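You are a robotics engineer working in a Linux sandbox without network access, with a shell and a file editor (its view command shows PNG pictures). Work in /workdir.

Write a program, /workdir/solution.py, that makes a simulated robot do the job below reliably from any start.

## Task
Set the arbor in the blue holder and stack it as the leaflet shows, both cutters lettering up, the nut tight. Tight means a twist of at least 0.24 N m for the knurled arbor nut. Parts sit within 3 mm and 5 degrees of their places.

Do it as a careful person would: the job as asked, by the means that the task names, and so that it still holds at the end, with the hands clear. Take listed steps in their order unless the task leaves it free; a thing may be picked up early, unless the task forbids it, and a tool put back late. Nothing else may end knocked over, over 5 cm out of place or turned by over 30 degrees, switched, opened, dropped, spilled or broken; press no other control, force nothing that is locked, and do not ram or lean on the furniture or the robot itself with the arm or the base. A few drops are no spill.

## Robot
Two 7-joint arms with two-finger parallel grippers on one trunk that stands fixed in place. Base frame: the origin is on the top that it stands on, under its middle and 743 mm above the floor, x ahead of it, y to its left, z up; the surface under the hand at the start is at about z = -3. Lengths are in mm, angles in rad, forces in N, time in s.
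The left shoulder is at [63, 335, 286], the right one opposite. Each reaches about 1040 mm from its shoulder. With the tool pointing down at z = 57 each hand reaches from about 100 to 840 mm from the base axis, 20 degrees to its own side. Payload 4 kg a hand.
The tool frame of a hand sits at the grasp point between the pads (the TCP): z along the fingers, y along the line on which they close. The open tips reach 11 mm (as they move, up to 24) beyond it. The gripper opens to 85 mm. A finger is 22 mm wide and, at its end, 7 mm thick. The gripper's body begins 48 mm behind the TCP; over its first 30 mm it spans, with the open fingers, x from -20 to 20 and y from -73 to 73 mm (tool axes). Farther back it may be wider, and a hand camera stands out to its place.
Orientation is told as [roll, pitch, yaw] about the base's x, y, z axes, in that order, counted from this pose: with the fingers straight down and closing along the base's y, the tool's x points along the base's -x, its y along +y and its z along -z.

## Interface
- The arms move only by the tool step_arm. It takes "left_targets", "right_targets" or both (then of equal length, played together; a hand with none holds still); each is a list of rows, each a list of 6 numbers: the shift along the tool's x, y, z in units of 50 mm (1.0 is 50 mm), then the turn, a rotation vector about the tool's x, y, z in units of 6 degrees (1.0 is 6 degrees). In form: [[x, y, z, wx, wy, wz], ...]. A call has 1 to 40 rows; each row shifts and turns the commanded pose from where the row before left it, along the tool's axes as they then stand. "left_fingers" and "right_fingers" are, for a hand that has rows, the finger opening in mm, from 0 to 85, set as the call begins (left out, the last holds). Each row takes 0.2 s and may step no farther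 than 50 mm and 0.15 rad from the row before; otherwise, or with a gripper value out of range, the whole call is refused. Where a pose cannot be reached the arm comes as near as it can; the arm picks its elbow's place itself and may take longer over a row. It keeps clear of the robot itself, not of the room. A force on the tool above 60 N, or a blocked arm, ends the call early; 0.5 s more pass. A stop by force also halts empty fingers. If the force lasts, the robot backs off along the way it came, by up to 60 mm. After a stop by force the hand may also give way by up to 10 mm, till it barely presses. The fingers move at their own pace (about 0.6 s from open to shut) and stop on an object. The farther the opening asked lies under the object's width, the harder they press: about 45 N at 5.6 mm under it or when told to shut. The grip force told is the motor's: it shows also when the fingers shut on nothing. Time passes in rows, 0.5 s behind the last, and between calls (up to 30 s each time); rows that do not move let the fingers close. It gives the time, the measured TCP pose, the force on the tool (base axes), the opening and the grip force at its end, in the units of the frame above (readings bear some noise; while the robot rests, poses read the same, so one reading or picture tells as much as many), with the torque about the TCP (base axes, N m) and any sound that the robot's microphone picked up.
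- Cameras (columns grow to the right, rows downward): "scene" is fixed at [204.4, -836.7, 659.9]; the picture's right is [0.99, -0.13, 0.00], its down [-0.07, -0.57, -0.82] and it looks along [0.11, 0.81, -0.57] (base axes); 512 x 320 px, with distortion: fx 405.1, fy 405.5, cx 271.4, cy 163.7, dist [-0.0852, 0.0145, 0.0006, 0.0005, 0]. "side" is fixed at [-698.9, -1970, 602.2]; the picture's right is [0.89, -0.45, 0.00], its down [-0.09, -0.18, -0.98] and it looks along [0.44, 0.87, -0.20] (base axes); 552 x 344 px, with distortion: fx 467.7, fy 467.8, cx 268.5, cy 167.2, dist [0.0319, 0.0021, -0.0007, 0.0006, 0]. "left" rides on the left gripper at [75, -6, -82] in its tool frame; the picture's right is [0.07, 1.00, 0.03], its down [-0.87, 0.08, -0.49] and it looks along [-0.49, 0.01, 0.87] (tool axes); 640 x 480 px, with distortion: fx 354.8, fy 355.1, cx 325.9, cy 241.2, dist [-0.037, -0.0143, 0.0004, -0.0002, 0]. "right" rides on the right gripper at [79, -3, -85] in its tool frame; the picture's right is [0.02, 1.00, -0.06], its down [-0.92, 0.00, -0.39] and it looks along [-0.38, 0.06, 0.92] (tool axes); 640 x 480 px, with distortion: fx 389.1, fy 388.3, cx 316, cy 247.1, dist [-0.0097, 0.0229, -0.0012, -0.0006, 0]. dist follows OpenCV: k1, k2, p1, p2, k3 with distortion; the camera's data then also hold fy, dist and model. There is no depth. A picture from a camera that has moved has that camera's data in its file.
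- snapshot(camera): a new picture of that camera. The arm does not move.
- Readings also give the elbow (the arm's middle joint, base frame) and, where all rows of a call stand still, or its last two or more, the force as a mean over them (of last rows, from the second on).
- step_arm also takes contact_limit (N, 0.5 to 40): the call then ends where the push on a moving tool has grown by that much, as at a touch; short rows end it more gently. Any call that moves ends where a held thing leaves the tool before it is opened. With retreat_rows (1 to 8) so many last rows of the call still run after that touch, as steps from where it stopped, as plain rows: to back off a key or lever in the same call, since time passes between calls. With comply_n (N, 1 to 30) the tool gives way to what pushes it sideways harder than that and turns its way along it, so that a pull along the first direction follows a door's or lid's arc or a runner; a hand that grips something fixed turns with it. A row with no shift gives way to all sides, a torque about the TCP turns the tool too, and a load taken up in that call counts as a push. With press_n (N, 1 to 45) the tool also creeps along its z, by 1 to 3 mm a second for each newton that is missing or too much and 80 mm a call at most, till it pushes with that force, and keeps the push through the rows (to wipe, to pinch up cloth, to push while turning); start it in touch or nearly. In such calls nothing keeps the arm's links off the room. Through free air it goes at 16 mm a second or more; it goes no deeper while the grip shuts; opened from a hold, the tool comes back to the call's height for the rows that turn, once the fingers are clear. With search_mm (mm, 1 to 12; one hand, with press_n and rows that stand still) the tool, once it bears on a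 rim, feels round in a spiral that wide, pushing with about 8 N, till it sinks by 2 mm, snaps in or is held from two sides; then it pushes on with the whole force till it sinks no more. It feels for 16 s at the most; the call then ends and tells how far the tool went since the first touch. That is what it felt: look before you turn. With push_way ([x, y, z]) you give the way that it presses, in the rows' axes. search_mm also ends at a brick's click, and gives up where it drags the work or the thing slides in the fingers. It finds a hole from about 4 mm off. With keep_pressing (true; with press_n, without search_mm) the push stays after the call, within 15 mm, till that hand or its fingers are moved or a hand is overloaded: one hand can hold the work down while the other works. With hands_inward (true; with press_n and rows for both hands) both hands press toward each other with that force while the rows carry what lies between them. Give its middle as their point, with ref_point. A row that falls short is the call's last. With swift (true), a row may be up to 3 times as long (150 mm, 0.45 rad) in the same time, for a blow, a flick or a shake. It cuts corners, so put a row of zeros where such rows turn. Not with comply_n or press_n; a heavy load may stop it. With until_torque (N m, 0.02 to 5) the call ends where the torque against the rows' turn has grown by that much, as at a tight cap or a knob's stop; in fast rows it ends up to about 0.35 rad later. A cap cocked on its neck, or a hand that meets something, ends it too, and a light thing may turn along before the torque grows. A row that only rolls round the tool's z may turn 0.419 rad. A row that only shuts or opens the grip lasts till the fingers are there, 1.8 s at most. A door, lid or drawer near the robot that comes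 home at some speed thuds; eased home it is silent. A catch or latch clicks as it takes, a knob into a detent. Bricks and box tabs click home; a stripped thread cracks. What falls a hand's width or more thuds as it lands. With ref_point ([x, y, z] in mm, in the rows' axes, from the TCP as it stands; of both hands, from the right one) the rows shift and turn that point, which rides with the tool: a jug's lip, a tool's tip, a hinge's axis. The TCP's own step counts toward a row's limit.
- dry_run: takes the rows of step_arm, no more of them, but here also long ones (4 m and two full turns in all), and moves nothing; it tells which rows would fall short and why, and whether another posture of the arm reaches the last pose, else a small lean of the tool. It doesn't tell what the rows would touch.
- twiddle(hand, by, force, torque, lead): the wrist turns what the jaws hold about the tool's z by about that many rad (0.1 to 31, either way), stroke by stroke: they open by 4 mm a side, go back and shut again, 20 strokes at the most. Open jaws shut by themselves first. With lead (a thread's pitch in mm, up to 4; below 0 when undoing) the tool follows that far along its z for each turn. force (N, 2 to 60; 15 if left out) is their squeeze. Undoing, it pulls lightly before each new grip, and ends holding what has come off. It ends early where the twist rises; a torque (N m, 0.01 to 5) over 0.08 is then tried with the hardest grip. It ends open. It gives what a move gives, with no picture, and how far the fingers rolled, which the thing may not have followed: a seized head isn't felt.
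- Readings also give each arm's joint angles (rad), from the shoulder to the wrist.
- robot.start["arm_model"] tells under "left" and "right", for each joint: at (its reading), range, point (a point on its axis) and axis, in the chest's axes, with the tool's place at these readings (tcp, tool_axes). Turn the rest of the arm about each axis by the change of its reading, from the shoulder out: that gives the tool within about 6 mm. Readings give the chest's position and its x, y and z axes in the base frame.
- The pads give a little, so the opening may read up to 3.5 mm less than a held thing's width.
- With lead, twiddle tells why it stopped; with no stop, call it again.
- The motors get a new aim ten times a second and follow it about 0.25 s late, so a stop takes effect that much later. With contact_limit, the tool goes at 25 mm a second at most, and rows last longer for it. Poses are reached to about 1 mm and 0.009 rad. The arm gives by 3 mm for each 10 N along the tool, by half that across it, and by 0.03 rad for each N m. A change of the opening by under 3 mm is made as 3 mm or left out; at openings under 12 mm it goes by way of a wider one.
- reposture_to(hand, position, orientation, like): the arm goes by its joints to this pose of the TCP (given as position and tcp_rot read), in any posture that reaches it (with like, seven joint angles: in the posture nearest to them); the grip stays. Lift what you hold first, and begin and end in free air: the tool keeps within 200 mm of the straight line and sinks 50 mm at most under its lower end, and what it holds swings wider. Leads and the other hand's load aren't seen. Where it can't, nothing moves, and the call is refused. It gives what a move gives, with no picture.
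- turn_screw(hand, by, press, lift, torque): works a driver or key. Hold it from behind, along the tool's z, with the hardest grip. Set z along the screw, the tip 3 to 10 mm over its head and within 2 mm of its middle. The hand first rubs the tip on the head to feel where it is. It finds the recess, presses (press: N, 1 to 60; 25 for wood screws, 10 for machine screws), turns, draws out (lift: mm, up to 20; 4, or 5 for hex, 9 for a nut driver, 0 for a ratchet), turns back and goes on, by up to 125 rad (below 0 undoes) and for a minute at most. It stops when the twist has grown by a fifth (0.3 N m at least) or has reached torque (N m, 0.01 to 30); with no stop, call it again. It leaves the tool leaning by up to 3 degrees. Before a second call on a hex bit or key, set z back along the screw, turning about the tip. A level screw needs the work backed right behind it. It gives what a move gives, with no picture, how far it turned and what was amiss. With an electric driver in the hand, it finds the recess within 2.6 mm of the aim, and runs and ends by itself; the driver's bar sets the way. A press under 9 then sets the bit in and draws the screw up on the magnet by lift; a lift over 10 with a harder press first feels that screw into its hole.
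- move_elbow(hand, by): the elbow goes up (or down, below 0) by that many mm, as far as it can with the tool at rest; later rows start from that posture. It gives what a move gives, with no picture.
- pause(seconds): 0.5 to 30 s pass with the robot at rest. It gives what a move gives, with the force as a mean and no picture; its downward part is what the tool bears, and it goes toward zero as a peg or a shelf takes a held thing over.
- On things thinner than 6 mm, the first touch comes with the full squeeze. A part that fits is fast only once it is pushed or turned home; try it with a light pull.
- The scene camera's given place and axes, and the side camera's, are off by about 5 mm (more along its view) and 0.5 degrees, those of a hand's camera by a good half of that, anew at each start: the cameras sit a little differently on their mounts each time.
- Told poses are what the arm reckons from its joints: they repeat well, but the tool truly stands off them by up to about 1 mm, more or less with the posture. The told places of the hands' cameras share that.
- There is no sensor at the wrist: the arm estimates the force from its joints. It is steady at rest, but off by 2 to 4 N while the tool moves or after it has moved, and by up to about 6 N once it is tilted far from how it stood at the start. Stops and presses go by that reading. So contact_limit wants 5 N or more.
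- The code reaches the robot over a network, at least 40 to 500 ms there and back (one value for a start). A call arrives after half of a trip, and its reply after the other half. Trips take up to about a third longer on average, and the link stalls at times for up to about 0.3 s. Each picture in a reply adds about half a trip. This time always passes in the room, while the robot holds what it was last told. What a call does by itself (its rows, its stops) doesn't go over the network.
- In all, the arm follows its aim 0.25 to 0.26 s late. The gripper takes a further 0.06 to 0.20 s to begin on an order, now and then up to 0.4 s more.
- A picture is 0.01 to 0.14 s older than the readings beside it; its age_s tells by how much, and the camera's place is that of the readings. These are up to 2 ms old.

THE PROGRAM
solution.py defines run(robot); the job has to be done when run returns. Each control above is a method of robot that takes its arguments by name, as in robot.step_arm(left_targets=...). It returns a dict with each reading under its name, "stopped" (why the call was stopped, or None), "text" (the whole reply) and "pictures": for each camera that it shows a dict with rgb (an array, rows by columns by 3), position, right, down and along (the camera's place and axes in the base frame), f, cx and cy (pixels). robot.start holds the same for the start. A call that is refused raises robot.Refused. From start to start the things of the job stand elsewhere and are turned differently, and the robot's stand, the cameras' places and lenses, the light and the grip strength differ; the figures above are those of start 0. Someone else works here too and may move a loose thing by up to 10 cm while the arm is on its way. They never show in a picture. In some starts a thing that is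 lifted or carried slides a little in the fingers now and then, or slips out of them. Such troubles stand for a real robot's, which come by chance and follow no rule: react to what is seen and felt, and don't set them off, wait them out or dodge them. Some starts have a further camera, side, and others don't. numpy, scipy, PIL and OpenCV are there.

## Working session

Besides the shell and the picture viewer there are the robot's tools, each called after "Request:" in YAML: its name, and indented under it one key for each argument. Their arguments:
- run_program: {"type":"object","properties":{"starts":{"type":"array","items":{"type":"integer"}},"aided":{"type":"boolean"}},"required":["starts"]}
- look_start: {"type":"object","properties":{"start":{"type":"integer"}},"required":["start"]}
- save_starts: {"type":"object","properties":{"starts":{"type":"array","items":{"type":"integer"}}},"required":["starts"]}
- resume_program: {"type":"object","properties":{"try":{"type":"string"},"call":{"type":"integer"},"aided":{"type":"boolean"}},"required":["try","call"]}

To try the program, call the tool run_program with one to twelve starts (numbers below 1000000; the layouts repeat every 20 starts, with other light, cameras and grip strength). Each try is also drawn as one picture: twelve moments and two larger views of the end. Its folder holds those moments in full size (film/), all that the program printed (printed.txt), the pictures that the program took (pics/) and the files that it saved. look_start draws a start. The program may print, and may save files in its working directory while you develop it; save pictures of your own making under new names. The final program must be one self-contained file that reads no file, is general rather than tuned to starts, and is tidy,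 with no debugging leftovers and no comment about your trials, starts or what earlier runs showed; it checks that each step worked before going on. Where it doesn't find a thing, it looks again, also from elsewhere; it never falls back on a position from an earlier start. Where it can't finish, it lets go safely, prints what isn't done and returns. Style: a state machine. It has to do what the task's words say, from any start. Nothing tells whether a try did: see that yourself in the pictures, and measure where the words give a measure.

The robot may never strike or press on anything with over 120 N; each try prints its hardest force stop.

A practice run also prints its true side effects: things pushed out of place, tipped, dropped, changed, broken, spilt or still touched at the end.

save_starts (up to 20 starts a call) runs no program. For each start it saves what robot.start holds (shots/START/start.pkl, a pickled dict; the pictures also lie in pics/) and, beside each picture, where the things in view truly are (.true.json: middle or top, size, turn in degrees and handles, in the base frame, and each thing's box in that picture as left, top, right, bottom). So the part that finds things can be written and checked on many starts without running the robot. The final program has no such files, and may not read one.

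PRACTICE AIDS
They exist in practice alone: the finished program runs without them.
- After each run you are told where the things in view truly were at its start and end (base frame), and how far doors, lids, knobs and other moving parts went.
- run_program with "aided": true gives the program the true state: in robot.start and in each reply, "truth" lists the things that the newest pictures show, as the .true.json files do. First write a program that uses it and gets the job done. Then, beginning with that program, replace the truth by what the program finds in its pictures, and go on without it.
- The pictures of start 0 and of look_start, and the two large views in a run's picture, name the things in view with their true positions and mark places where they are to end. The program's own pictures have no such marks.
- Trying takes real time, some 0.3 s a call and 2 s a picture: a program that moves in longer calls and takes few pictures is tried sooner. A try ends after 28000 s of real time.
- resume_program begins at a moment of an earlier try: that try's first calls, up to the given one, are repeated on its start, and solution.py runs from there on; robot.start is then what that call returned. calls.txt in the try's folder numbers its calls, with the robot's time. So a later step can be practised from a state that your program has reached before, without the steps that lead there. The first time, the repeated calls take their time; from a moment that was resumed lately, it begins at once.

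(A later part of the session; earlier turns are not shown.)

```bash
cd /workdir && ls && cat build.sh && wc -l src/* && cat src/00_head.py src/10_shapes.py src/20_view.py
```

```text
__pycache__
build.sh
data
dev
pics
runs
shots
solution.py
src
start0
tmp
#!/bin/sh
# ./build.sh [dev]: joins src/ into solution.py; "dev" adds the recorder
cd /workdir; cat src/[0-8]*.py > solution.py; cp solution.py dev/sol.py
[ "$1" = dev ] && cat src/9*.py >> solution.py
python3 -m py_compile solution.py; wc -l solution.py
   49 src/00_head.py
  147 src/10_shapes.py
  106 src/20_view.py
  182 src/30_fit.py
  144 src/40_arm.py
  139 src/50_room.py
   86 src/60_grip.py
  227 src/80_job.py
   26 src/99_dev.py
 1106 total
"""Set a stub arbor in its holder, stack the cutter gang on it and tighten the nut.

Lengths are in mm, angles in rad, and places in the robot's base frame.
"""
import itertools
import math
from dataclasses import dataclass, replace
from functools import cached_property

import cv2
import numpy as np
from scipy import ndimage
from scipy.optimize import least_squares, linear_sum_assignment
from scipy.spatial.distance import cdist
from scipy.spatial.transform import Rotation

UP = np.array([0.0, 0.0, 1.0])
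TOOL_DOWN = np.diag([-1.0, 1.0, -1.0])


def wrap(angle):
    return (angle + math.pi) % math.tau - math.pi


def polar(radius, angle, z=0.0):
    return np.stack(np.broadcast_arrays(radius * np.cos(angle), radius * np.sin(angle), z), -1)


def bearing(vector):
    return math.atan2(vector[1], vector[0])


def apart(a, b):
    """The distance between two places as seen from above."""
    return math.hypot(a[0] - b[0], a[1] - b[1])


def turned(heading, tilt=0.0):
    """Axes whose x points to this heading, raised by the tilt."""
    return Rotation.from_euler("yz", np.stack(np.broadcast_arrays(-tilt, heading), -1)).as_matrix()


def finger_reach(gap):
    """How far the fingertips stand beyond the TCP at this opening."""
    return float(np.interp(gap, [0, 28, 44, 60, 85], [24, 23.6, 21.9, 18.9, 10.7]))


def blur(image, sigma):
    return cv2.GaussianBlur(image, (0, 0), sigma)


# ---------------------------------------------------------------- the things of the job

def circle(radius, z):
    return polar(radius, np.linspace(0, math.tau, 49), z)


def with_flats(radius, half_width, z):
    line = circle(radius, z)
    line[:, 1] = np.clip(line[:, 1], -half_width, half_width)
    return line


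def keyed_bore(radius, z):
    half_width, depth = 2.1, 10.1
    start = math.asin(half_width / radius)
    arc = polar(radius, np.linspace(start, math.tau - start, 40), z)
    return np.vstack([arc, [[depth, -half_width, z], [depth, half_width, z]], arc[:1]])


def toothed(radius, z, count, first_angle, depth):
    angles = np.add.outer(np.arange(count), [0, 0.04, 0.35, 0.7]).ravel() / count * math.tau
    line = polar(np.tile(radius - depth * np.array([1, 0, 0.17, 0.58]), count), angles + first_angle, z)
    return np.vstack([line, line[:1]])


def edge_points(line, spacing):
    """Evenly spaced points of a line in space, each followed by the line's direction there."""
    run = np.r_[0, np.cumsum(np.linalg.norm(np.diff(line, axis=0), axis=1))]
    at = np.linspace(0, run[-1], max(2, round(run[-1] / spacing)) + 1)
    ends = np.stack([np.interp(at, run, column) for column in line.T], 1)
    steps = np.diff(ends, axis=0)
    return np.hstack([ends[:-1] + steps / 2, steps / np.linalg.norm(steps, axis=1)[:, None]])


class Shape:
    """A turned thing in its own frame: z along its axis from its foot, x toward its key."""
    keyed, teeth, colours = True, (), ()

    def __init__(self, name, tubes, lines):
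        self.name = name
        self.tubes = tubes  # (bottom, top, inner radius, outer radius)
        self.height = max(tube[1] for tube in tubes)
        self.radius = max(tube[3] for tube in tubes)
        self.rims = np.vstack([edge_points(np.array(line, float), gap) for line, gap in lines])

    def edges(self, eye):
        """The points of the rims and outlines that show from this eye."""
        found = [self.rims]
        for bottom, top, _, radius in self.tubes:
            if apart(eye, UP) > 3 * radius:
                for side in (-1, 1):
                    angle = bearing(eye) + side * math.acos(radius / apart(eye, UP))
                    found.append(edge_points(polar(radius, angle, [bottom, top]), 5))
        points = np.vstack(found)
        rays = eye - points[:, :3]
        rays /= np.linalg.norm(rays, axis=1)[:, None]
        probes = points[:, None, :3] + rays[:, None] * np.geomspace(1, 2 * self.height, 24)[:, None]
        r, z = np.hypot(probes[..., 0], probes[..., 1]), probes[..., 2]
        hidden = np.zeros(len(points), bool)
        for bottom, top, inner, outer in self.tubes:
            hidden |= ((bottom < z) & (z < top) & (inner < r) & (r < outer - 0.3)).any(1)
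        return points[~hidden]


class Ring(Shape):
    def __init__(self, name, diameter, height, bore=8.2, keyed=False, teeth=(), colours=()):
        radius = diameter / 2
        self.bore, self.keyed, self.teeth, self.colours = bore, keyed, teeth, colours
        lines = []
        for z in (0, height):
            lines.append((keyed_bore(bore, z) if keyed else circle(bore, z), 1.0))
            lines.append((toothed(radius, z, *teeth) if teeth else circle(radius, z), 1.8))
        super().__init__(name, [(0, height, bore, radius)], lines)


FLANGE_TOP = 110
KEY_TOP = 181
ARBOR = Shape(
    "arbor",
    [(0, 98, 0, 12), (98, FLANGE_TOP, 0, 19), (FLANGE_TOP, 196, 0, 8), (196, 210, 0, 6.7)],
    [(with_flats(21, 16, 98), 2), (with_flats(21, 16, FLANGE_TOP), 1.5), (circle(5.7, 210), 1.5),
     ([[9.5, y, z] for y, z in ((2, 112), (2, 180), (-2, 180), (-2, 112))], 4)])
HOLDER = Shape(
    "holder", [(0, 24, 12.5, 42)],
    [(circle(42, 0), 4), (circle(42, 24), 4), (circle(14.5, 24), 2)]
    + [(circle(4.5, 28) + [33.5 * side, 0, 0], 1.5) for side in (-1, 1)]
    + [([[x, y * side, 35] for x, y in ((12, 16.5), (12, 28), (-12, 28), (-12, 16.5), (12, 16.5))], 2)
       for side in (-1, 1)])
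NUT = Ring("nut", 34, 17, bore=7.2, colours=(-1, 0.33))
RINGS = [  # in the leaflet's order, from the flange up
    Ring("short collar", 28, 12, keyed=True),
    Ring("large cutter", 50, 25, keyed=True, teeth=(12, -0.015, 4.0)),
    Ring("long collar", 28, 19, keyed=True),
    Ring("small cutter", 40, 20, keyed=True, teeth=(10, 0.035, 3.3)),
    Ring("running bush", 34, 14, colours=(0.33, 1)),
    NUT,
]


@dataclass
class Thing:
    """A shape at a place; score tells how well the pictures bear that out, up to 1."""
    shape: Shape
    foot: np.ndarray
    axes: np.ndarray
    scale: float = 1.0
    score: float = 0.0

    @property
    def height(self):
        return self.shape.height * self.scale

    @property
    def radius(self):
        return self.shape.radius * self.scale

    @property
    def yaw(self):
        return bearing(self.axes[:, 0])

    def along(self, distance):
        return self.foot + self.axes[:, 2] * distance

    def hulls(self, margin):
        """For each of its tubes, points that enclose it with a margin."""
        return [self.foot + np.vstack([circle(outer + margin, bottom - margin),
                                       circle(outer + margin, top + margin)]) @ self.axes.T
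                for bottom, top, _, outer in self.shape.tubes]

    def distance(self, points):
        local = (points - self.foot) @ self.axes
        r, z = np.hypot(local[..., 0], local[..., 1]), local[..., 2]
        return np.min([np.maximum(r - outer, np.maximum(bottom - z, z - top))
                       for bottom, top, _, outer in self.shape.tubes], 0)

    def balls(self):
        return np.vstack([chain(self.along(bottom), self.along(top), outer, 2 + int((top - bottom) / 25))
                          for bottom, top, _, outer in self.shape.tubes])

    def moved(self, origin, axes):
        """Where it is when the frame that it is given in stands at this origin with these axes."""
        return replace(self, foot=origin + axes @ self.foot, axes=axes @ self.axes)

    def within(self, origin, axes):
        return self.moved(-axes.T @ origin, axes.T)


# ---------------------------------------------------------------- pictures

def edge_field(image):
    """For each pixel, the doubled angle of the edge's normal as a vector, of length 1 on a crest."""
    gx = cv2.Sobel(image, cv2.CV_32F, 1, 0, scale=1 / 8)
    gy = cv2.Sobel(image, cv2.CV_32F, 0, 1, scale=1 / 8)
    xx, yy, xy = (np.einsum("ijk,ijk->ij", a, b) for a, b in ((gx, gx), (gy, gy), (gx, gy)))
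    crest = cv2.dilate(xx + yy, np.ones((3, 3))) + (1.0 + 0.015 * image[..., 0]) ** 2
    return np.dstack([(xx - yy) / crest, 2 * xy / crest])


OPPONENT = np.array([[1 / 3, 1 / 3, 1 / 3], [1, -1, 0], [0.3, 0.3, -0.6]], np.float32)


class View:
    """A picture of a hand camera, free of distortion, with the place it was taken from."""

    def __init__(self, picture, hand, tcp, tool, gap, mount_error):
        self.hand, self.tcp, self.tool = hand, tcp, tool
        self.lens = np.array([[picture["f"], 0, picture["cx"]],
                              [0, picture.get("fy", picture["f"]), picture["cy"]], [0, 0, 1]])
        self.told_eye = np.array(picture["position"], float)
        self.told_axes = Rotation.from_matrix(
            np.array([picture["right"], picture["down"], picture["along"]]).T).as_matrix()
        self.correct(mount_error)
        rgb = np.asarray(picture["rgb"], np.uint8)
        maps = cv2.initUndistortRectifyMap(self.lens, np.array(picture.get("dist", [0.0] * 5), float),
                                           None, self.lens, rgb.shape[1::-1], cv2.CV_32FC1)
        self.rgb = cv2.remap(rgb, *maps, cv2.INTER_CUBIC, borderMode=cv2.BORDER_REPLICATE)
        self.clear = cv2.remap(np.ones(rgb.shape[:2], np.uint8), *maps, cv2.INTER_NEAREST)
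        self.mask_fingers(gap)
        self.colour = blur(self.rgb.astype(np.float32), 0.6) @ OPPONENT.T
        self.edges = np.dstack([edge_field(self.colour), self.clear]) * self.clear[..., None]

    def correct(self, mount_error):
        self.eye = self.told_eye + self.tool @ mount_error[:3]
        self.axes = self.told_axes @ Rotation.from_rotvec(mount_error[3:]).as_matrix()

    def mask_fingers(self, gap):
        inner, tip = gap / 2 - 1, finger_reach(gap) + 2
        pad = [(inner, tip), (inner + 11, tip), (inner, tip - 42), (inner + 16, tip - 42)]
        links = [(inner, tip - 38), (inner + 30, tip - 38), (inner - 8, -48), (inner + 38, -48)]
        for side, outline in itertools.product((-1, 1), (pad, links)):
            corners = np.array([[x, side * y, z] for x in (-14, 14) for y, z in outline])
            self.blot(self.clear, self.tcp + corners @ self.tool.T)

    def blot(self, mask, corners):
        cv2.fillConvexPoly(mask, cv2.convexHull(np.clip(self.project(corners), -5000, 5000).astype(np.int32)), 0)

    def project(self, points):
        seen = (points - self.eye) @ (self.axes @ self.lens.T)
        return (seen[..., :2] / np.maximum(seen[..., 2:], 1)).astype(np.float32)

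    def sample(self, image, points):
        return cv2.remap(image, self.project(points)[None], None, cv2.INTER_LINEAR)[0]


def calibrate(views):
    """The mounting error of each hand's camera and the bench's height, from the bench's grain."""
    hands = sorted({view.hand for view in views})
    sift, matcher = cv2.SIFT_create(1500, contrastThreshold=0.008), cv2.BFMatcher()
    features = []
    for view in views:
        keys, looks = sift.detectAndCompute(cv2.cvtColor(view.rgb, cv2.COLOR_RGB2GRAY), view.clear)
        pixels = np.array([[key.pt[0] - 0.25, key.pt[1] - 0.25, 1] for key in keys]).reshape(-1, 3)
        features.append((pixels @ np.linalg.inv(view.lens).T, looks))
    owners, rays = [], []
    for i, j in itertools.combinations(range(len(views)), 2):
        if min(len(features[i][0]), len(features[j][0])) >= 2:
            pairs = [a for a, b in matcher.knnMatch(features[i][1], features[j][1], k=2)
                     if a.distance < 0.75 * b.distance]
            for pair in sorted(pairs, key=lambda match: match.distance)[:60]:
                owners.append((i, j))
                rays.append((features[i][0][pair.queryIdx], features[j][0][pair.trainIdx]))
    owners, rays = np.array(owners, int).reshape(-1, 2), np.array(rays).reshape(-1, 2, 3)
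    mount_spread = np.array([3, 3, 3, 0.006, 0.006, 0.006])

    def unpack(x):
        rows = x[1:].reshape(-1, 6)
        return x[0], dict(zip(hands, rows * mount_spread)), rows[len(hands):]

    def mismatch(x):
        bench, errors, wobble = unpack(x)
        for view in views:
            view.correct(errors[view.hand])
        eyes = (np.array([view.eye for view in views]) + wobble[:, :3] * 0.3)[owners]
        axes = Rotation.from_rotvec(wobble[:, 3:] * 0.0007).as_matrix() @ [view.axes for view in views]
        ways = np.einsum("nkij,nkj->nki", axes[owners], rays)
        spots = eyes[..., :2] + ways[..., :2] * (bench - eyes[..., 2:]) / ways[..., 2:]
        return spots[:, 0] - spots[:, 1]

    def residuals(x, tolerance):
        error = mismatch(x)
        return np.r_[(error / np.sqrt(1 + (error ** 2).sum(1)[:, None] / tolerance ** 2)).ravel(), x[1:]]

    x = np.zeros(1 + 6 * (len(hands) + len(views)))
    for gate, tolerance in ((40, 8), (10, 2), (3, 0.8)):
        near = np.linalg.norm(mismatch(x), axis=1) < gate
        owners, rays = owners[near], rays[near]
        if len(owners) < 100:
            return None
        x = least_squares(residuals, x, args=(tolerance,), max_nfev=6).x
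    mismatch(x)
    return unpack(x)[:2]
```

```bash
cd /workdir && cat src/30_fit.py src/40_arm.py
```

```text
# ---------------------------------------------------------------- finding things

BENCH_CORNER, BENCH_SIZE = (-200, -750), (1050, 1500)
SEEN = 0.26  # the least score of a thing that is really there


def agreement(thing, views, changes):
    """How well the views show the thing's edges after each change (shift, turn, growth) of it.

    The turn is about the middle of the thing's top and in the thing's own axes.
    """
    changes = np.atleast_2d(changes)
    maps = thing.axes @ Rotation.from_rotvec(changes[:, 3:6]).as_matrix()
    maps = maps.transpose(0, 2, 1) * (thing.scale * (1 + changes[:, 6, None, None]))
    tops = (thing.along(thing.height) + changes[:, :3])[:, None]
    total, count = np.zeros(len(changes)), np.zeros(len(changes))
    for view in views:
        edges = thing.shape.edges((view.eye - thing.foot) @ thing.axes / thing.scale)
        if len(edges) == 0 or view.sample(view.clear, thing.foot + edges[:, :3] @ thing.axes.T).mean() < 0.4:
            continue
        points = tops + (edges[:, :3] - UP * thing.shape.height) @ maps
        pixels = view.project(points)
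        dx, dy = np.moveaxis(view.project(points + edges[:, 3:] @ maps) - pixels, -1, 0)
        field = cv2.remap(view.edges, pixels, None, cv2.INTER_LINEAR)
        weight = (300 / np.linalg.norm(view.eye - thing.foot)) ** 2
        total += weight * ((field[..., 0] * (dy * dy - dx * dx) - field[..., 1] * 2 * dx * dy)
                           / (dx * dx + dy * dy + 1e-6)).sum(1)
        count += weight * field[..., 2].sum(1)
    return total / np.maximum(count, 1)


def changed(thing, change, score):
    axes = thing.axes @ Rotation.from_rotvec(change[3:6]).as_matrix()
    growth = 1 + change[6]
    foot = thing.along(thing.height) + change[:3] - axes[:, 2] * thing.height * growth
    return Thing(thing.shape, foot, axes, thing.scale * growth, float(score))


def refine(thing, views, freedom, rounds=7):
    """The best fit near the given one; each row of freedom is a change that may be made."""
    random = np.random.default_rng(0)
    mean, spread = np.zeros(len(freedom)), np.eye(len(freedom))
    best = mean
    for _ in range(rounds):
        trials = np.vstack([best, mean, random.multivariate_normal(mean, spread, 40 * len(freedom))])
        trials = np.clip(trials, -2.5, 2.5)
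        scores = agreement(thing, views, trials @ freedom)
        elite = trials[np.argsort(-scores)[:len(trials) // 8]]
        best, mean, spread = elite[0], elite.mean(0), 0.8 * np.cov(elite.T) + 0.2 * spread
    return changed(thing, best @ freedom, scores.max())


def leeway(across=0.0, up=0.0, lean=0.0, spin=0.0, growth=0.0):
    sizes = np.array([across, across, up, lean, lean, spin, growth])
    return np.diag(sizes)[sizes > 0]


def best_spin(thing, views, steps=12):
    """The thing turned about its own axis to where it fits best."""
    changes = np.zeros((15, 7))
    changes[:, 5] = (np.arange(15) - 7) / 15 * math.tau / steps
    fits = []
    for step in range(steps):
        spun = replace(thing, axes=thing.axes @ turned(step * math.tau / steps))
        scores = agreement(spun, views, changes)
        fits.append(changed(spun, changes[scores.argmax()], scores.max()))
    return max(fits, key=lambda fit: fit.score)


class Plan:
    """Views laid flat on a rectangle of the bench; rows run along x and columns along y."""

    def __init__(self, views, bench, corner, size, pitch):
        self.views, self.bench, self.corner, self.pitch = views, bench, np.array(corner[:2], float), pitch
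        self.size = (round(size[1] / pitch), round(size[0] / pitch))
        self.seen = [self.flat(view, view.clear) for view in views]

    @cached_property
    def edges(self):
        return [edge_field(self.flat(view, view.colour)) * cv2.erode(seen, np.ones((5, 5)))[..., None]
                for view, seen in zip(self.views, self.seen)]

    def flat(self, view, image):
        origin = np.r_[self.corner, self.bench] - view.eye
        warp = view.lens @ view.axes.T @ np.array([[0, self.pitch, 0], [self.pitch, 0, 0], origin]).T
        columns, rows = np.arange(self.size[0]), np.arange(self.size[1])[:, None]
        flat = cv2.warpPerspective(image, warp, self.size, flags=cv2.INTER_LINEAR | cv2.WARP_INVERSE_MAP)
        flat[warp[2, 0] * columns + warp[2, 1] * rows + warp[2, 2] < 1] = 0
        return flat

    def summed(self, layers, height):
        """The sum of one flat layer for each view, as they fall on a level over the bench."""
        total = 0
        for view, layer in zip(self.views, layers):
            eye = view.eye[2] - self.bench
            shrink = max(eye - height, 1) / eye
            row, column = (view.eye[:2] - self.corner) / self.pitch * (1 - shrink)
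            total = total + cv2.warpAffine(layer, np.array([[shrink, 0, column], [0, shrink, row]]), self.size)
        return total

    def roundness(self, height, radii):
        """For each place, how much of level circles about it the views agree on."""
        field = self.summed(self.edges, height) / (self.summed(self.seen, height)[..., None] + np.float32(1))
        half = math.ceil(max(radii) / self.pitch) + 3
        rows, columns = np.mgrid[-half:half + 1, -half:half + 1]
        bands = [np.exp(-(np.hypot(rows, columns) - radius / self.pitch) ** 2) for radius in radii]
        band = np.mean([band / band.sum() for band in bands], 0)
        angle = 2 * np.arctan2(rows, columns)
        return (cv2.filter2D(field[..., 0], -1, band * np.cos(angle))
                + cv2.filter2D(field[..., 1], -1, band * np.sin(angle)))

    def likely_places(self, shape, count):
        if shape is ARBOR:
            votes = self.roundness(FLANGE_TOP, [21, 21, 16.5]) + self.roundness(shape.height, [6.2])
        elif shape is HOLDER:
            votes = self.roundness(shape.height, [shape.radius, shape.radius, 14])
        else:
            votes = self.roundness(shape.height, [shape.radius - bool(shape.teeth), shape.bore])
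        rows, columns = np.nonzero((votes == ndimage.maximum_filter(votes, round(24 / self.pitch))) & (votes > 0.03))
        order = np.argsort(-votes[rows, columns])[:count]
        return [np.r_[self.corner + self.pitch * np.array([rows[k], columns[k]]), self.bench] for k in order]

    def bare_bench(self):
        """For each view, where it shows the bench's own colour and the grain that the others show."""
        grains, tints = [], []
        for view, seen in zip(self.views, self.seen):
            light = np.maximum(view.colour[..., :1], 0) + 8
            flat = self.flat(view, np.dstack([np.log(light), view.colour[..., 1:] / light]))
            grains.append(evened(blur(flat[..., 0], 0.6) - blur(flat[..., 0], 1.5)) * cv2.erode(seen, np.ones((7, 7))))
            tints.append(flat[..., 1:])
        total, masks = sum(grains), []
        for grain, tint in zip(grains, tints):
            same = same_grain(grain, evened(total - grain))
            if same.any():
                usual = np.median(tint[same], 0)
                same &= np.linalg.norm(blur(tint, 1) - usual, axis=2) < 0.04 + 0.25 * np.linalg.norm(usual)
            masks.append(cv2.morphologyEx(np.uint8(same), cv2.MORPH_OPEN, np.ones((7, 7))))
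        return masks


def evened(grain):
    return grain / np.sqrt(blur(grain * grain, 2) + 4e-6)


def same_grain(first, second):
    """Where two textures agree along every direction, which stripes that line up by chance do not."""
    (ax, ay), (bx, by) = np.gradient(first), np.gradient(second)
    xx = blur(ax * bx - 0.2 * (ax * ax + bx * bx), 3)
    yy = blur(ay * by - 0.2 * (ay * ay + by * by), 3)
    xy = blur((ax * by + ay * bx) / 2 - 0.2 * (ax * ay + bx * by), 3)
    return (xx > 0) & (xx * yy > xy * xy)


def fit_upright(shape, place, views):
    thing = refine(best_spin(Thing(shape, place, np.eye(3)), views), views, leeway(across=1.5, spin=0.05), rounds=4)
    return best_spin(thing, views)


def colourfulness(ring, views):
    """How much redder than blue a ring's top is."""
    face = ring.foot + circle((ring.shape.bore + ring.radius) / 2, ring.height) @ ring.axes.T
    colours = np.vstack([view.sample(view.rgb, face)[view.sample(view.clear, face) > 0] for view in views]) + 1.0
    return float(np.median(1 - colours[:, 2] / colours[:, 0])) if len(colours) else 0.0


def find(shapes, views, bench, taken=()):
    """Those of the shapes that the views show standing on the bench, away from the taken places."""
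    plan = Plan(views, bench, BENCH_CORNER, BENCH_SIZE, 1.25)
    spots, fits, merits = [], {}, np.zeros((len(shapes), 5 * len(shapes)))
    for row, shape in enumerate(shapes):
        for place in plan.likely_places(shape, 5):
            fit = fit_upright(shape, place, views)
            if fit.score < SEEN or any(apart(fit.foot, other) < HOLDER.radius for other in taken):
                continue
            column = next((k for k, spot in enumerate(spots) if apart(spot, fit.foot) < 18), len(spots))
            spots[column:column + 1] = [fit.foot]
            doubtful = shape.colours and not shape.colours[0] < colourfulness(fit, views) < shape.colours[1]
            fits[row, column], merits[row, column] = fit, fit.score - 0.2 * bool(doubtful)
    return {shapes[row]: fits[row, column] for row, column in zip(*linear_sum_assignment(-merits ** 3))
            if merits[row, column] >= SEEN}


# ---------------------------------------------------------------- the arms
# A pose of a hand is [x, y, z, heading, tilt]: the heading is that of the camera's side,
# and a tilt above 0 leans the hand so that the camera comes over the fingers.

UPPER_ARM, FOREARM, HAND_LENGTH = 420.8, 314.4, 309.5


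class Trouble(Exception):
    """A step did not come out as it should."""


def tool_axes(pose):
    return turned(pose[..., 3], pose[..., 4]) * [1, -1, -1]


def between(start, end, step=40.0, turn=0.13):
    """Evenly spaced poses that lead from one pose to another."""
    way = end - start
    count = max(1, math.ceil(max(np.linalg.norm(way[:3]) / step, np.linalg.norm(way[3:]) / turn)))
    return start + way * np.linspace(0, 1, count + 1)[1:, None]


class Arm:
    def __init__(self, robot, hand):
        self.robot, self.hand = robot, hand
        self.side = 1 if hand == "left" else -1
        self.shoulder = np.array([60, 330 * self.side, 286])
        self.rest = np.array([305, 330 * self.side, 675, 0, 0.6])
        self.ready = np.array([310, 50 * self.side, 330, -0.8 * self.side, 0])
        self.mount_error = np.zeros(6)
        self.pose = np.zeros(5)
        self.read(robot.start)

    def read(self, reply):
        def reading(name):
            return np.array(reply[f"{self.hand}_{name}"], float)

        self.tool = Rotation.from_euler("xyz", reading("tcp_rot")).as_matrix() @ TOOL_DOWN
        heading = self.pose[3] + wrap(bearing(self.tool[:, 1]) + math.pi / 2 - self.pose[3])
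        self.pose = np.r_[reading("position"), heading, math.atan2(self.tool[2, 0], -self.tool[2, 2])]
        self.gap, self.elbow = float(reading("finger_gap")), reading("elbow")
        self.force, self.torque = reading("contact_force"), reading("torque")
        self.joints = reading("joint angles")
        return reply.get("stopped")

    def posture(self, poses):
        """The joint angles, the elbow and the wrist for these poses, with the elbow up."""
        axes = tool_axes(poses)
        wrist = poses[:, :3] - HAND_LENGTH * axes[:, :, 2]
        x, y, z = (wrist - self.shoulder).T
        span = (x * x + y * y + z * z - UPPER_ARM ** 2 - FOREARM ** 2) / (2 * UPPER_ARM * FOREARM)
        swing, bend = np.arctan2(y, x), np.arccos(np.clip(span, -1, 1))
        lean = (np.arctan2(np.hypot(x, y), z)
                - np.arctan2(FOREARM * np.sin(bend), UPPER_ARM + FOREARM * np.cos(bend)))
        hand = turned(swing, -lean - bend).transpose(0, 2, 1) @ axes * [-1, -1, 1]
        roll = np.arctan2(hand[:, 1, 2] * hand[:, 0, 2], hand[:, 0, 2] ** 2)
        pitch = np.arccos(np.clip(hand[:, 2, 2], -1, 1)) * np.sign(hand[:, 0, 2])
        twist = np.arctan2(hand[:, 1, 0] - hand[:, 0, 1], hand[:, 0, 0] + hand[:, 1, 1])
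        joints = np.stack([-self.side * swing, lean, 0 * lean, bend, self.side * roll, pitch,
                           self.side * (twist - roll)], 1)
        elbow = self.shoulder + UPPER_ARM * polar(np.sin(lean), swing, np.cos(lean))
        return joints, elbow, wrist

    def rows(self, poses):
        places = np.vstack([self.pose[:3], poses[:, :3]])
        axes = np.concatenate([self.tool[None], tool_axes(poses)])
        shifts = np.einsum("nij,ni->nj", axes[:-1], np.diff(places, axis=0))
        turns = Rotation.from_matrix(axes[:-1].transpose(0, 2, 1) @ axes[1:]).as_rotvec()
        return np.hstack([shifts / 50, turns / math.radians(6)]).tolist()

    def step(self, rows, gap=None, **options):
        if gap is not None:
            options[f"{self.hand}_fingers"] = float(np.clip(gap, 0, 85))
        return self.read(self.robot.step_arm(**{f"{self.hand}_targets": rows}, **options))

    def travel(self, poses, **options):
        """Pass through these poses in free air."""
        for leg in np.array_split(poses, math.ceil(len(poses) / 38)):
            rows = self.rows(leg) + [[0.0] * 6] * 2
            self.pose[3] = leg[-1, 3]
            stopped = self.step(rows, **options)
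            if stopped or np.linalg.norm(self.pose[:3] - leg[-1, :3]) > 12:
                raise Trouble(f"the {self.hand} hand did not arrive: {stopped or 'out of reach'}")

    def move(self, pose, **options):
        self.travel(between(self.pose, pose), **options)

    def nearest(self, pose):
        """The same pose, with the heading that is the shortest turn away."""
        return np.r_[pose[:3], self.pose[3] + wrap(pose[3] - self.pose[3]), pose[4]]

    def settle(self, pose):
        """Take out what error is left after a move."""
        for _ in range(2):
            error = self.nearest(pose) - self.pose
            if np.linalg.norm(error[:3]) > 0.8 or np.linalg.norm(np.r_[error[3:], self.tool[2, 1]]) > 0.006:
                self.move(self.nearest(pose))

    def feel(self, pose, limit):
        """Go slowly toward a pose; tells whether something was met on the way."""
        poses = between(self.pose, self.nearest(pose), step=max(4.0, np.linalg.norm(pose[:3] - self.pose[:3]) / 36))
        return bool(self.step(self.rows(poses) + [[0.0] * 6] * 2, contact_limit=limit))

    def can_pass(self, poses):
        """Whether the robot itself finds all of these poses in reach, one after another."""
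        text = self.robot.dry_run(**{f"{self.hand}_targets": self.rows(poses)})["text"]
        dbg('dry', text[:300])
        return "fall short" not in text

    def raise_elbow(self):
        lack = self.posture(self.pose[None])[1][0, 2] - self.elbow[2]
        if lack > 15:
            self.read(self.robot.move_elbow(hand=self.hand, by=float(lack)))

    def reposture(self, pose):
        """Go to a pose by the joints, which brings the elbow up."""
        orientation = Rotation.from_matrix(tool_axes(pose) @ TOOL_DOWN).as_euler("xyz")
        reply = self.robot.reposture_to(hand=self.hand, position=pose[:3].tolist(), orientation=orientation.tolist(),
                                        like=self.posture(pose[None])[0][0].tolist())
        self.pose[3] = pose[3]
        if self.read(reply):
            raise Trouble(f"the {self.hand} arm was stopped: {reply['stopped']}")

    def fingers(self, gap):
        self.step([[0.0] * 6] * 3, gap)

    def look(self):
        picture = self.robot.snapshot(camera=self.hand)["pictures"][self.hand]
        return View(picture, self.hand, self.pose[:3], self.tool, self.gap, self.mount_error)

    def lookout(self, x, y, height, degrees, tilt):
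        """The pose with the wrist at this place; y and the heading count toward the arm's own side."""
        pose = np.array([x, y * self.side, height, math.radians(degrees) * self.side, tilt])
        pose[:2] += HAND_LENGTH * tool_axes(pose)[:2, 2]
        return pose


LOOKOUTS = [  # wrist x, wrist y, height of the TCP, heading in degrees, tilt
    (240, 100, 430, 100, 0.0), (280, 210, 400, 105, 0.4), (290, 220, 400, 70, 0.4), (240, 100, 370, 10, 0.55),
    (280, 60, 310, 0, 0.0), (270, 240, 400, -40, 0.0), (300, 300, 420, -90, 0.1), (350, 170, 350, -100, 0.55),
    (380, 250, 400, -150, 0.0), (300, 170, 370, -170, 0.5),
]
```

```bash
cd /workdir && cat src/50_room.py src/60_grip.py
```

```text
# ---------------------------------------------------------------- keeping clear of things

def chain(start, end, radius, count):
    """Balls [x, y, z, radius] in a row."""
    centres = np.linspace(start, end, count, axis=-2)
    return np.concatenate([centres, np.full(centres.shape[:-1] + (1,), radius)], -1)


TRUNK = np.vstack([chain([0, 0, 0], [0, 0, 60], 48, 3), chain([-110, 0, 112], [82, 0, 112], 29, 9),
                   chain([0, 0, 120], [-190, 0, 900], 26, 22)]
                  + [chain([60, y, 0], [60, y, 290], 54, 8) for y in (-330, 330)])


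def hull_of(mask):
    corners = cv2.convexHull(cv2.findNonZero(np.uint8(mask)))
    return cv2.fillConvexPoly(np.zeros(mask.shape, np.uint8), corners, 1) > 0


class Clutter:
    """The space that the walls and the things which are no part of the job may fill."""
    CELL = 6.0

    def __init__(self, views, bench, things):
        plan = Plan(views, bench, BENCH_CORNER, BENCH_SIZE, self.CELL / 3)
        hulls = [hull for thing in things for hull in thing.hulls(9)]
        hulls += [ball[:3] + circle(ball[3] + 15, 0) for ball in TRUNK if ball[2] < 300]
        bare, judged = plan.bare_bench(), []
        for view, mask in zip(views, bare):
            open_sight = cv2.erode(view.clear, np.ones((15, 15)), borderValue=0)
            for hull in hulls:
                view.blot(open_sight, hull)
            judged.append(plan.flat(view, open_sight) | mask)

        def votes(height):
            return plan.summed(bare, height)[::3, ::3], plan.summed(judged, height)[::3, ::3]

        def vacant(height):
            free, total = votes(height)
            return free >= np.minimum(1.1 + 0.1 * total, 0.1 + 0.3 * total)

        free, total = votes(0)
        top = hull_of(ndimage.binary_opening(free >= 2, iterations=2))
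        footprint = ndimage.binary_opening(top & ~vacant(0) & (total >= 2), np.ones((3, 3)))
        levels = np.arange(0, 330, self.CELL)
        solid = np.logical_and.accumulate([footprint & ~vacant(level) for level in levels])
        solid &= levels[:, None, None] < self.tallest(footprint)
        top[0] |= np.abs(BENCH_CORNER[1] + self.CELL * np.arange(top.shape[1])) < 380  # behind the robot
        self.walls = ndimage.distance_transform_edt(hull_of(top)) * self.CELL
        solid[0, 0, 0] = True
        self.solid=solid
        self.things = ndimage.distance_transform_edt(~solid) * self.CELL
        self.origin = np.r_[BENCH_CORNER, bench]

    def tallest(self, footprint):
        """A bound on heights: loose things are low, and the leaflet leans away from the robot."""
        cells = np.indices(footprint.shape).astype(float)
        outward = cells * self.CELL + np.reshape(BENCH_CORNER, (2, 1, 1))
        outward /= np.linalg.norm(outward, axis=0) + 1
        nearer = [ndimage.map_coordinates(footprint, cells - k * outward, order=0) for k in range(1, 30)]
        return np.clip(np.logical_and.accumulate(nearer).sum(0) * self.CELL * 2.2, 100, 310)

    def distance(self, points):
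        row, column, level = np.moveaxis((points - self.origin) / self.CELL, -1, 0)
        things = ndimage.map_coordinates(self.things, [level, row, column], order=1, mode="nearest")
        things += np.maximum(level - len(self.things), 0) * self.CELL
        walls = ndimage.map_coordinates(self.walls, [row, column], order=1, mode="nearest")
        return np.minimum(things, walls)


def hand_balls(gap):
    """Balls that fill the gripper, its camera and the wrist, in the tool's frame."""
    half, tip = gap / 2, finger_reach(gap)
    balls = [chain([0, -28, -69], [0, 28, -69], 21, 3), chain([0, 0, -120], [0, 0, -HAND_LENGTH], 44, 6),
             chain([82, -22, -100], [82, 22, -100], 24, 3)]
    for side in (-1, 1):
        balls += [chain([x, side * (half + 4), tip - 4], [x, side * (half + 9), tip - 34], 4.5, 4) for x in (-7, 7)]
        balls.append(chain([0, side * (half + 10), tip - 50], [0, side * (47 + gap / 8), -62], 16, 3))
    return np.vstack(balls)


def placed(balls, poses):
    centres = poses[:, None, :3] + balls[:, :3] @ tool_axes(poses).transpose(0, 2, 1)
    return np.concatenate([centres, np.broadcast_to(balls[:, 3:], centres.shape[:2] + (1,))], -1)


def arm_balls(arm, poses, gap):
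    _, elbow, wrist = arm.posture(poses)
    return np.concatenate([placed(hand_balls(gap), poses), chain(elbow, wrist, 52, 6)], 1)


def in_reach(joints):
    swing, lean, _, bend, _, pitch, roll = joints.T
    return (abs(swing) < 2.3) & (lean > -0.45) & (0.3 < bend) & (bend < 2.47) & (abs(pitch) < 1.95) & (abs(roll) < 2.8)


class Room:
    """The bench, all that stands on it, and the ways between."""

    def __init__(self, arms):
        self.arms = arms
        self.bench, self.clutter, self.things = None, None, {}

    def clearance(self, arm, balls, skip=()):
        """For each set of balls, its least distance from all but the skipped shapes."""
        centres, radii = balls[..., :3], balls[..., 3]
        other = self.arms[self.arms[0] is arm]
        robot = np.vstack([TRUNK, arm_balls(other, other.rest[None], 85)[0, :12],
                           chain(other.shoulder, other.posture(other.rest[None])[1][0], 52, 8)])
        gaps = [(cdist(centres.reshape(-1, 3), robot[:, :3]) - robot[:, 3]).min(1).reshape(radii.shape)]
        if self.clutter:
            gaps.append(self.clutter.distance(centres))
        gaps += [thing.distance(centres) for shape, thing in self.things.items() if shape not in skip]
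        return ((np.min(gaps, 0) - radii) * np.interp(radii, [5, 16, 44], [2.5, 1, 0.6])).min(1)

    def route(self, arm, start, end, gap, load=None):
        """Poses that lead up, across and down from one pose to another, or None."""
        joints, _, wrists = arm.posture(np.array([start, end]))
        swings, spans = -arm.side * joints[:, 0], [apart(wrist, arm.shoulder) for wrist in wrists]
        turn = np.diff(swings - arm.side * (joints[:, 4] + joints[:, 6]))[0]
        end = np.r_[end[:3], start[3] + turn + wrap(end[3] - start[3] - turn), end[4]]
        best, most = None, -math.inf
        for rise, bow in itertools.product((0, 40, 80, 130, 190), (0, 0.5, 1)):
            level = max(start[2], end[2]) + rise
            first, last = np.r_[start[:2], level, start[3:]], np.r_[end[:2], level, end[3:]]
            across = between(first, last, step=40 - 12 * bow)
            share = np.linspace(0, 1, len(across) + 1)[1:]
            arc = arm.shoulder + polar(np.interp(share, [0, 1], spans), np.interp(share, [0, 1], swings))
            across[:, :2] += bow * (arc - arm.posture(across)[2])[:, :2]
            path = np.vstack([between(start, first), across, between(last, end)])
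            if in_reach(arm.posture(across)[0]).all():
                balls = arm_balls(arm, across, gap)
                if load:
                    balls = np.concatenate([balls, placed(load.balls(), across)], 1)
                room = min(self.clearance(arm, balls, [load and load.shape]).min(), 20) - rise / 50 - bow
                if room > most:
                    best, most = path, room
        return best


# ---------------------------------------------------------------- choosing a grip

ARBOR_SINKS = 72  # how far the arbor's foot lies under the bench's top once it is seated
TILTS = (0.0, 0.3, -0.3, 0.62)


def grip_width(thing):
    return 16 * thing.scale if thing.shape is ARBOR else 2 * thing.radius


def grip_pose(thing, heading, tilt):
    """The pose in which the pads lie on both sides of an upright thing."""
    lowest, middle = (160, 174) if thing.shape is ARBOR else (max(2.5, thing.height - 17), thing.height / 2 + 2)
    tips = lowest + 11 * abs(math.sin(tilt))
    pose = np.r_[thing.foot + polar(math.tan(tilt) * (middle - tips), heading, tips), heading, tilt]
    pose[:3] -= tool_axes(pose)[:, 2] * finger_reach(grip_width(thing))
    return pose


def delivery_pose(load, goal):
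    """The pose that brings a load, given in the tool's frame, to the goal."""
    axes = goal.axes @ load.axes.T
    pose = np.r_[goal.foot, bearing(axes[:, 1]) + math.pi / 2, math.atan2(axes[2, 0], -axes[2, 2])]
    pose[:3] -= tool_axes(pose) @ load.foot
    return pose


def raised(poses, by):
    return poses + np.multiply.outer(by, [0, 0, 1, 0, 0])


def standoff(poses, arbor, gap):
    """How far above each pose the hand has to stop to keep its body off the arbor."""
    rises = np.arange(60, -1, -1.5)
    body = hand_balls(gap)[:12]
    clear = [(arbor.distance(placed(body, raised(poses, rise))[..., :3]) - body[:, 3]).min(1) > 3 for rise in rises]
    return rises[np.maximum(np.logical_and.accumulate(clear).sum(0) - 1, 0)]


@dataclass
class Grip:
    """One way to take a thing and bring it to a goal."""
    cost: float
    arm: Arm
    pick: np.ndarray
    opening: float
    goal: Thing


def effort(room, arm, poses, gap, rises, skip):
    """For each pose, how awkward it is to come straight down to it; infinite if out of reach."""
    room_left, strain = np.full(len(poses), 25.0), np.zeros(len(poses))
    for rise in rises:
        above = raised(poses, rise)
        joints = arm.posture(above)[0]
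        room_left = np.minimum(room_left, room.clearance(arm, arm_balls(arm, above, gap), skip))
        limits = np.maximum(np.abs(joints[:, 6]) - 2.2, 0) + 2 * np.maximum(np.abs(joints[:, 3] - 1.5) - 0.75, 0)
        strain = np.maximum(strain, np.where(in_reach(joints), 10 * limits + 2 * np.abs(joints[:, 4]), np.inf))
    return strain + (25 - room_left) ** 2 / 15


def grips(room, thing, goals):
    """The ways to bring a thing to one of the goals, the best first."""
    width, found = grip_width(thing), []
    on_arbor = thing.shape is not ARBOR and apart(goals[0].foot, room.things[HOLDER].foot) < 10
    headings = thing.yaw + np.radians(np.arange(0, 360, 12))
    if thing.shape is ARBOR:  # the pads must not come on the key
        headings = headings[np.abs(np.sin(headings - thing.yaw)) < 0.45]
    tilts = TILTS[:1] if thing.shape is NUT and on_arbor else TILTS
    picks = np.array([grip_pose(thing, heading, tilt) for heading in headings for tilt in tilts])
    loads = [thing.within(pick[:3], tool_axes(pick)) for pick in picks]
    for arm in room.arms:
        openings = [width + 26, width + 12]
        taking = np.array([effort(room, arm, picks, opening, (0, 25, 60, 110, 160), [thing.shape]) + extra
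                           for opening, extra in zip(openings, (0, 4))])
        for goal in goals:
            puts = np.array([delivery_pose(load, goal) for load in loads])
            short = standoff(puts, room.things[ARBOR], width) if on_arbor else np.zeros(len(puts))
            beside = [shape for shape, other in room.things.items() if apart(other.foot, goal.foot) < 10]
            putting = effort(room, arm, raised(puts, short), width + 16, (0, 60, 130), beside + [thing.shape])
            costs = taking.min(0) + putting + 20 * np.abs(picks[:, 4]) + 0.1 * short
            found += [Grip(cost, arm, pick, openings[choice], goal)
                      for cost, pick, choice in zip(costs, picks, taking.argmin(0)) if cost < np.inf]
    return sorted(found, key=lambda grip: grip.cost)
```

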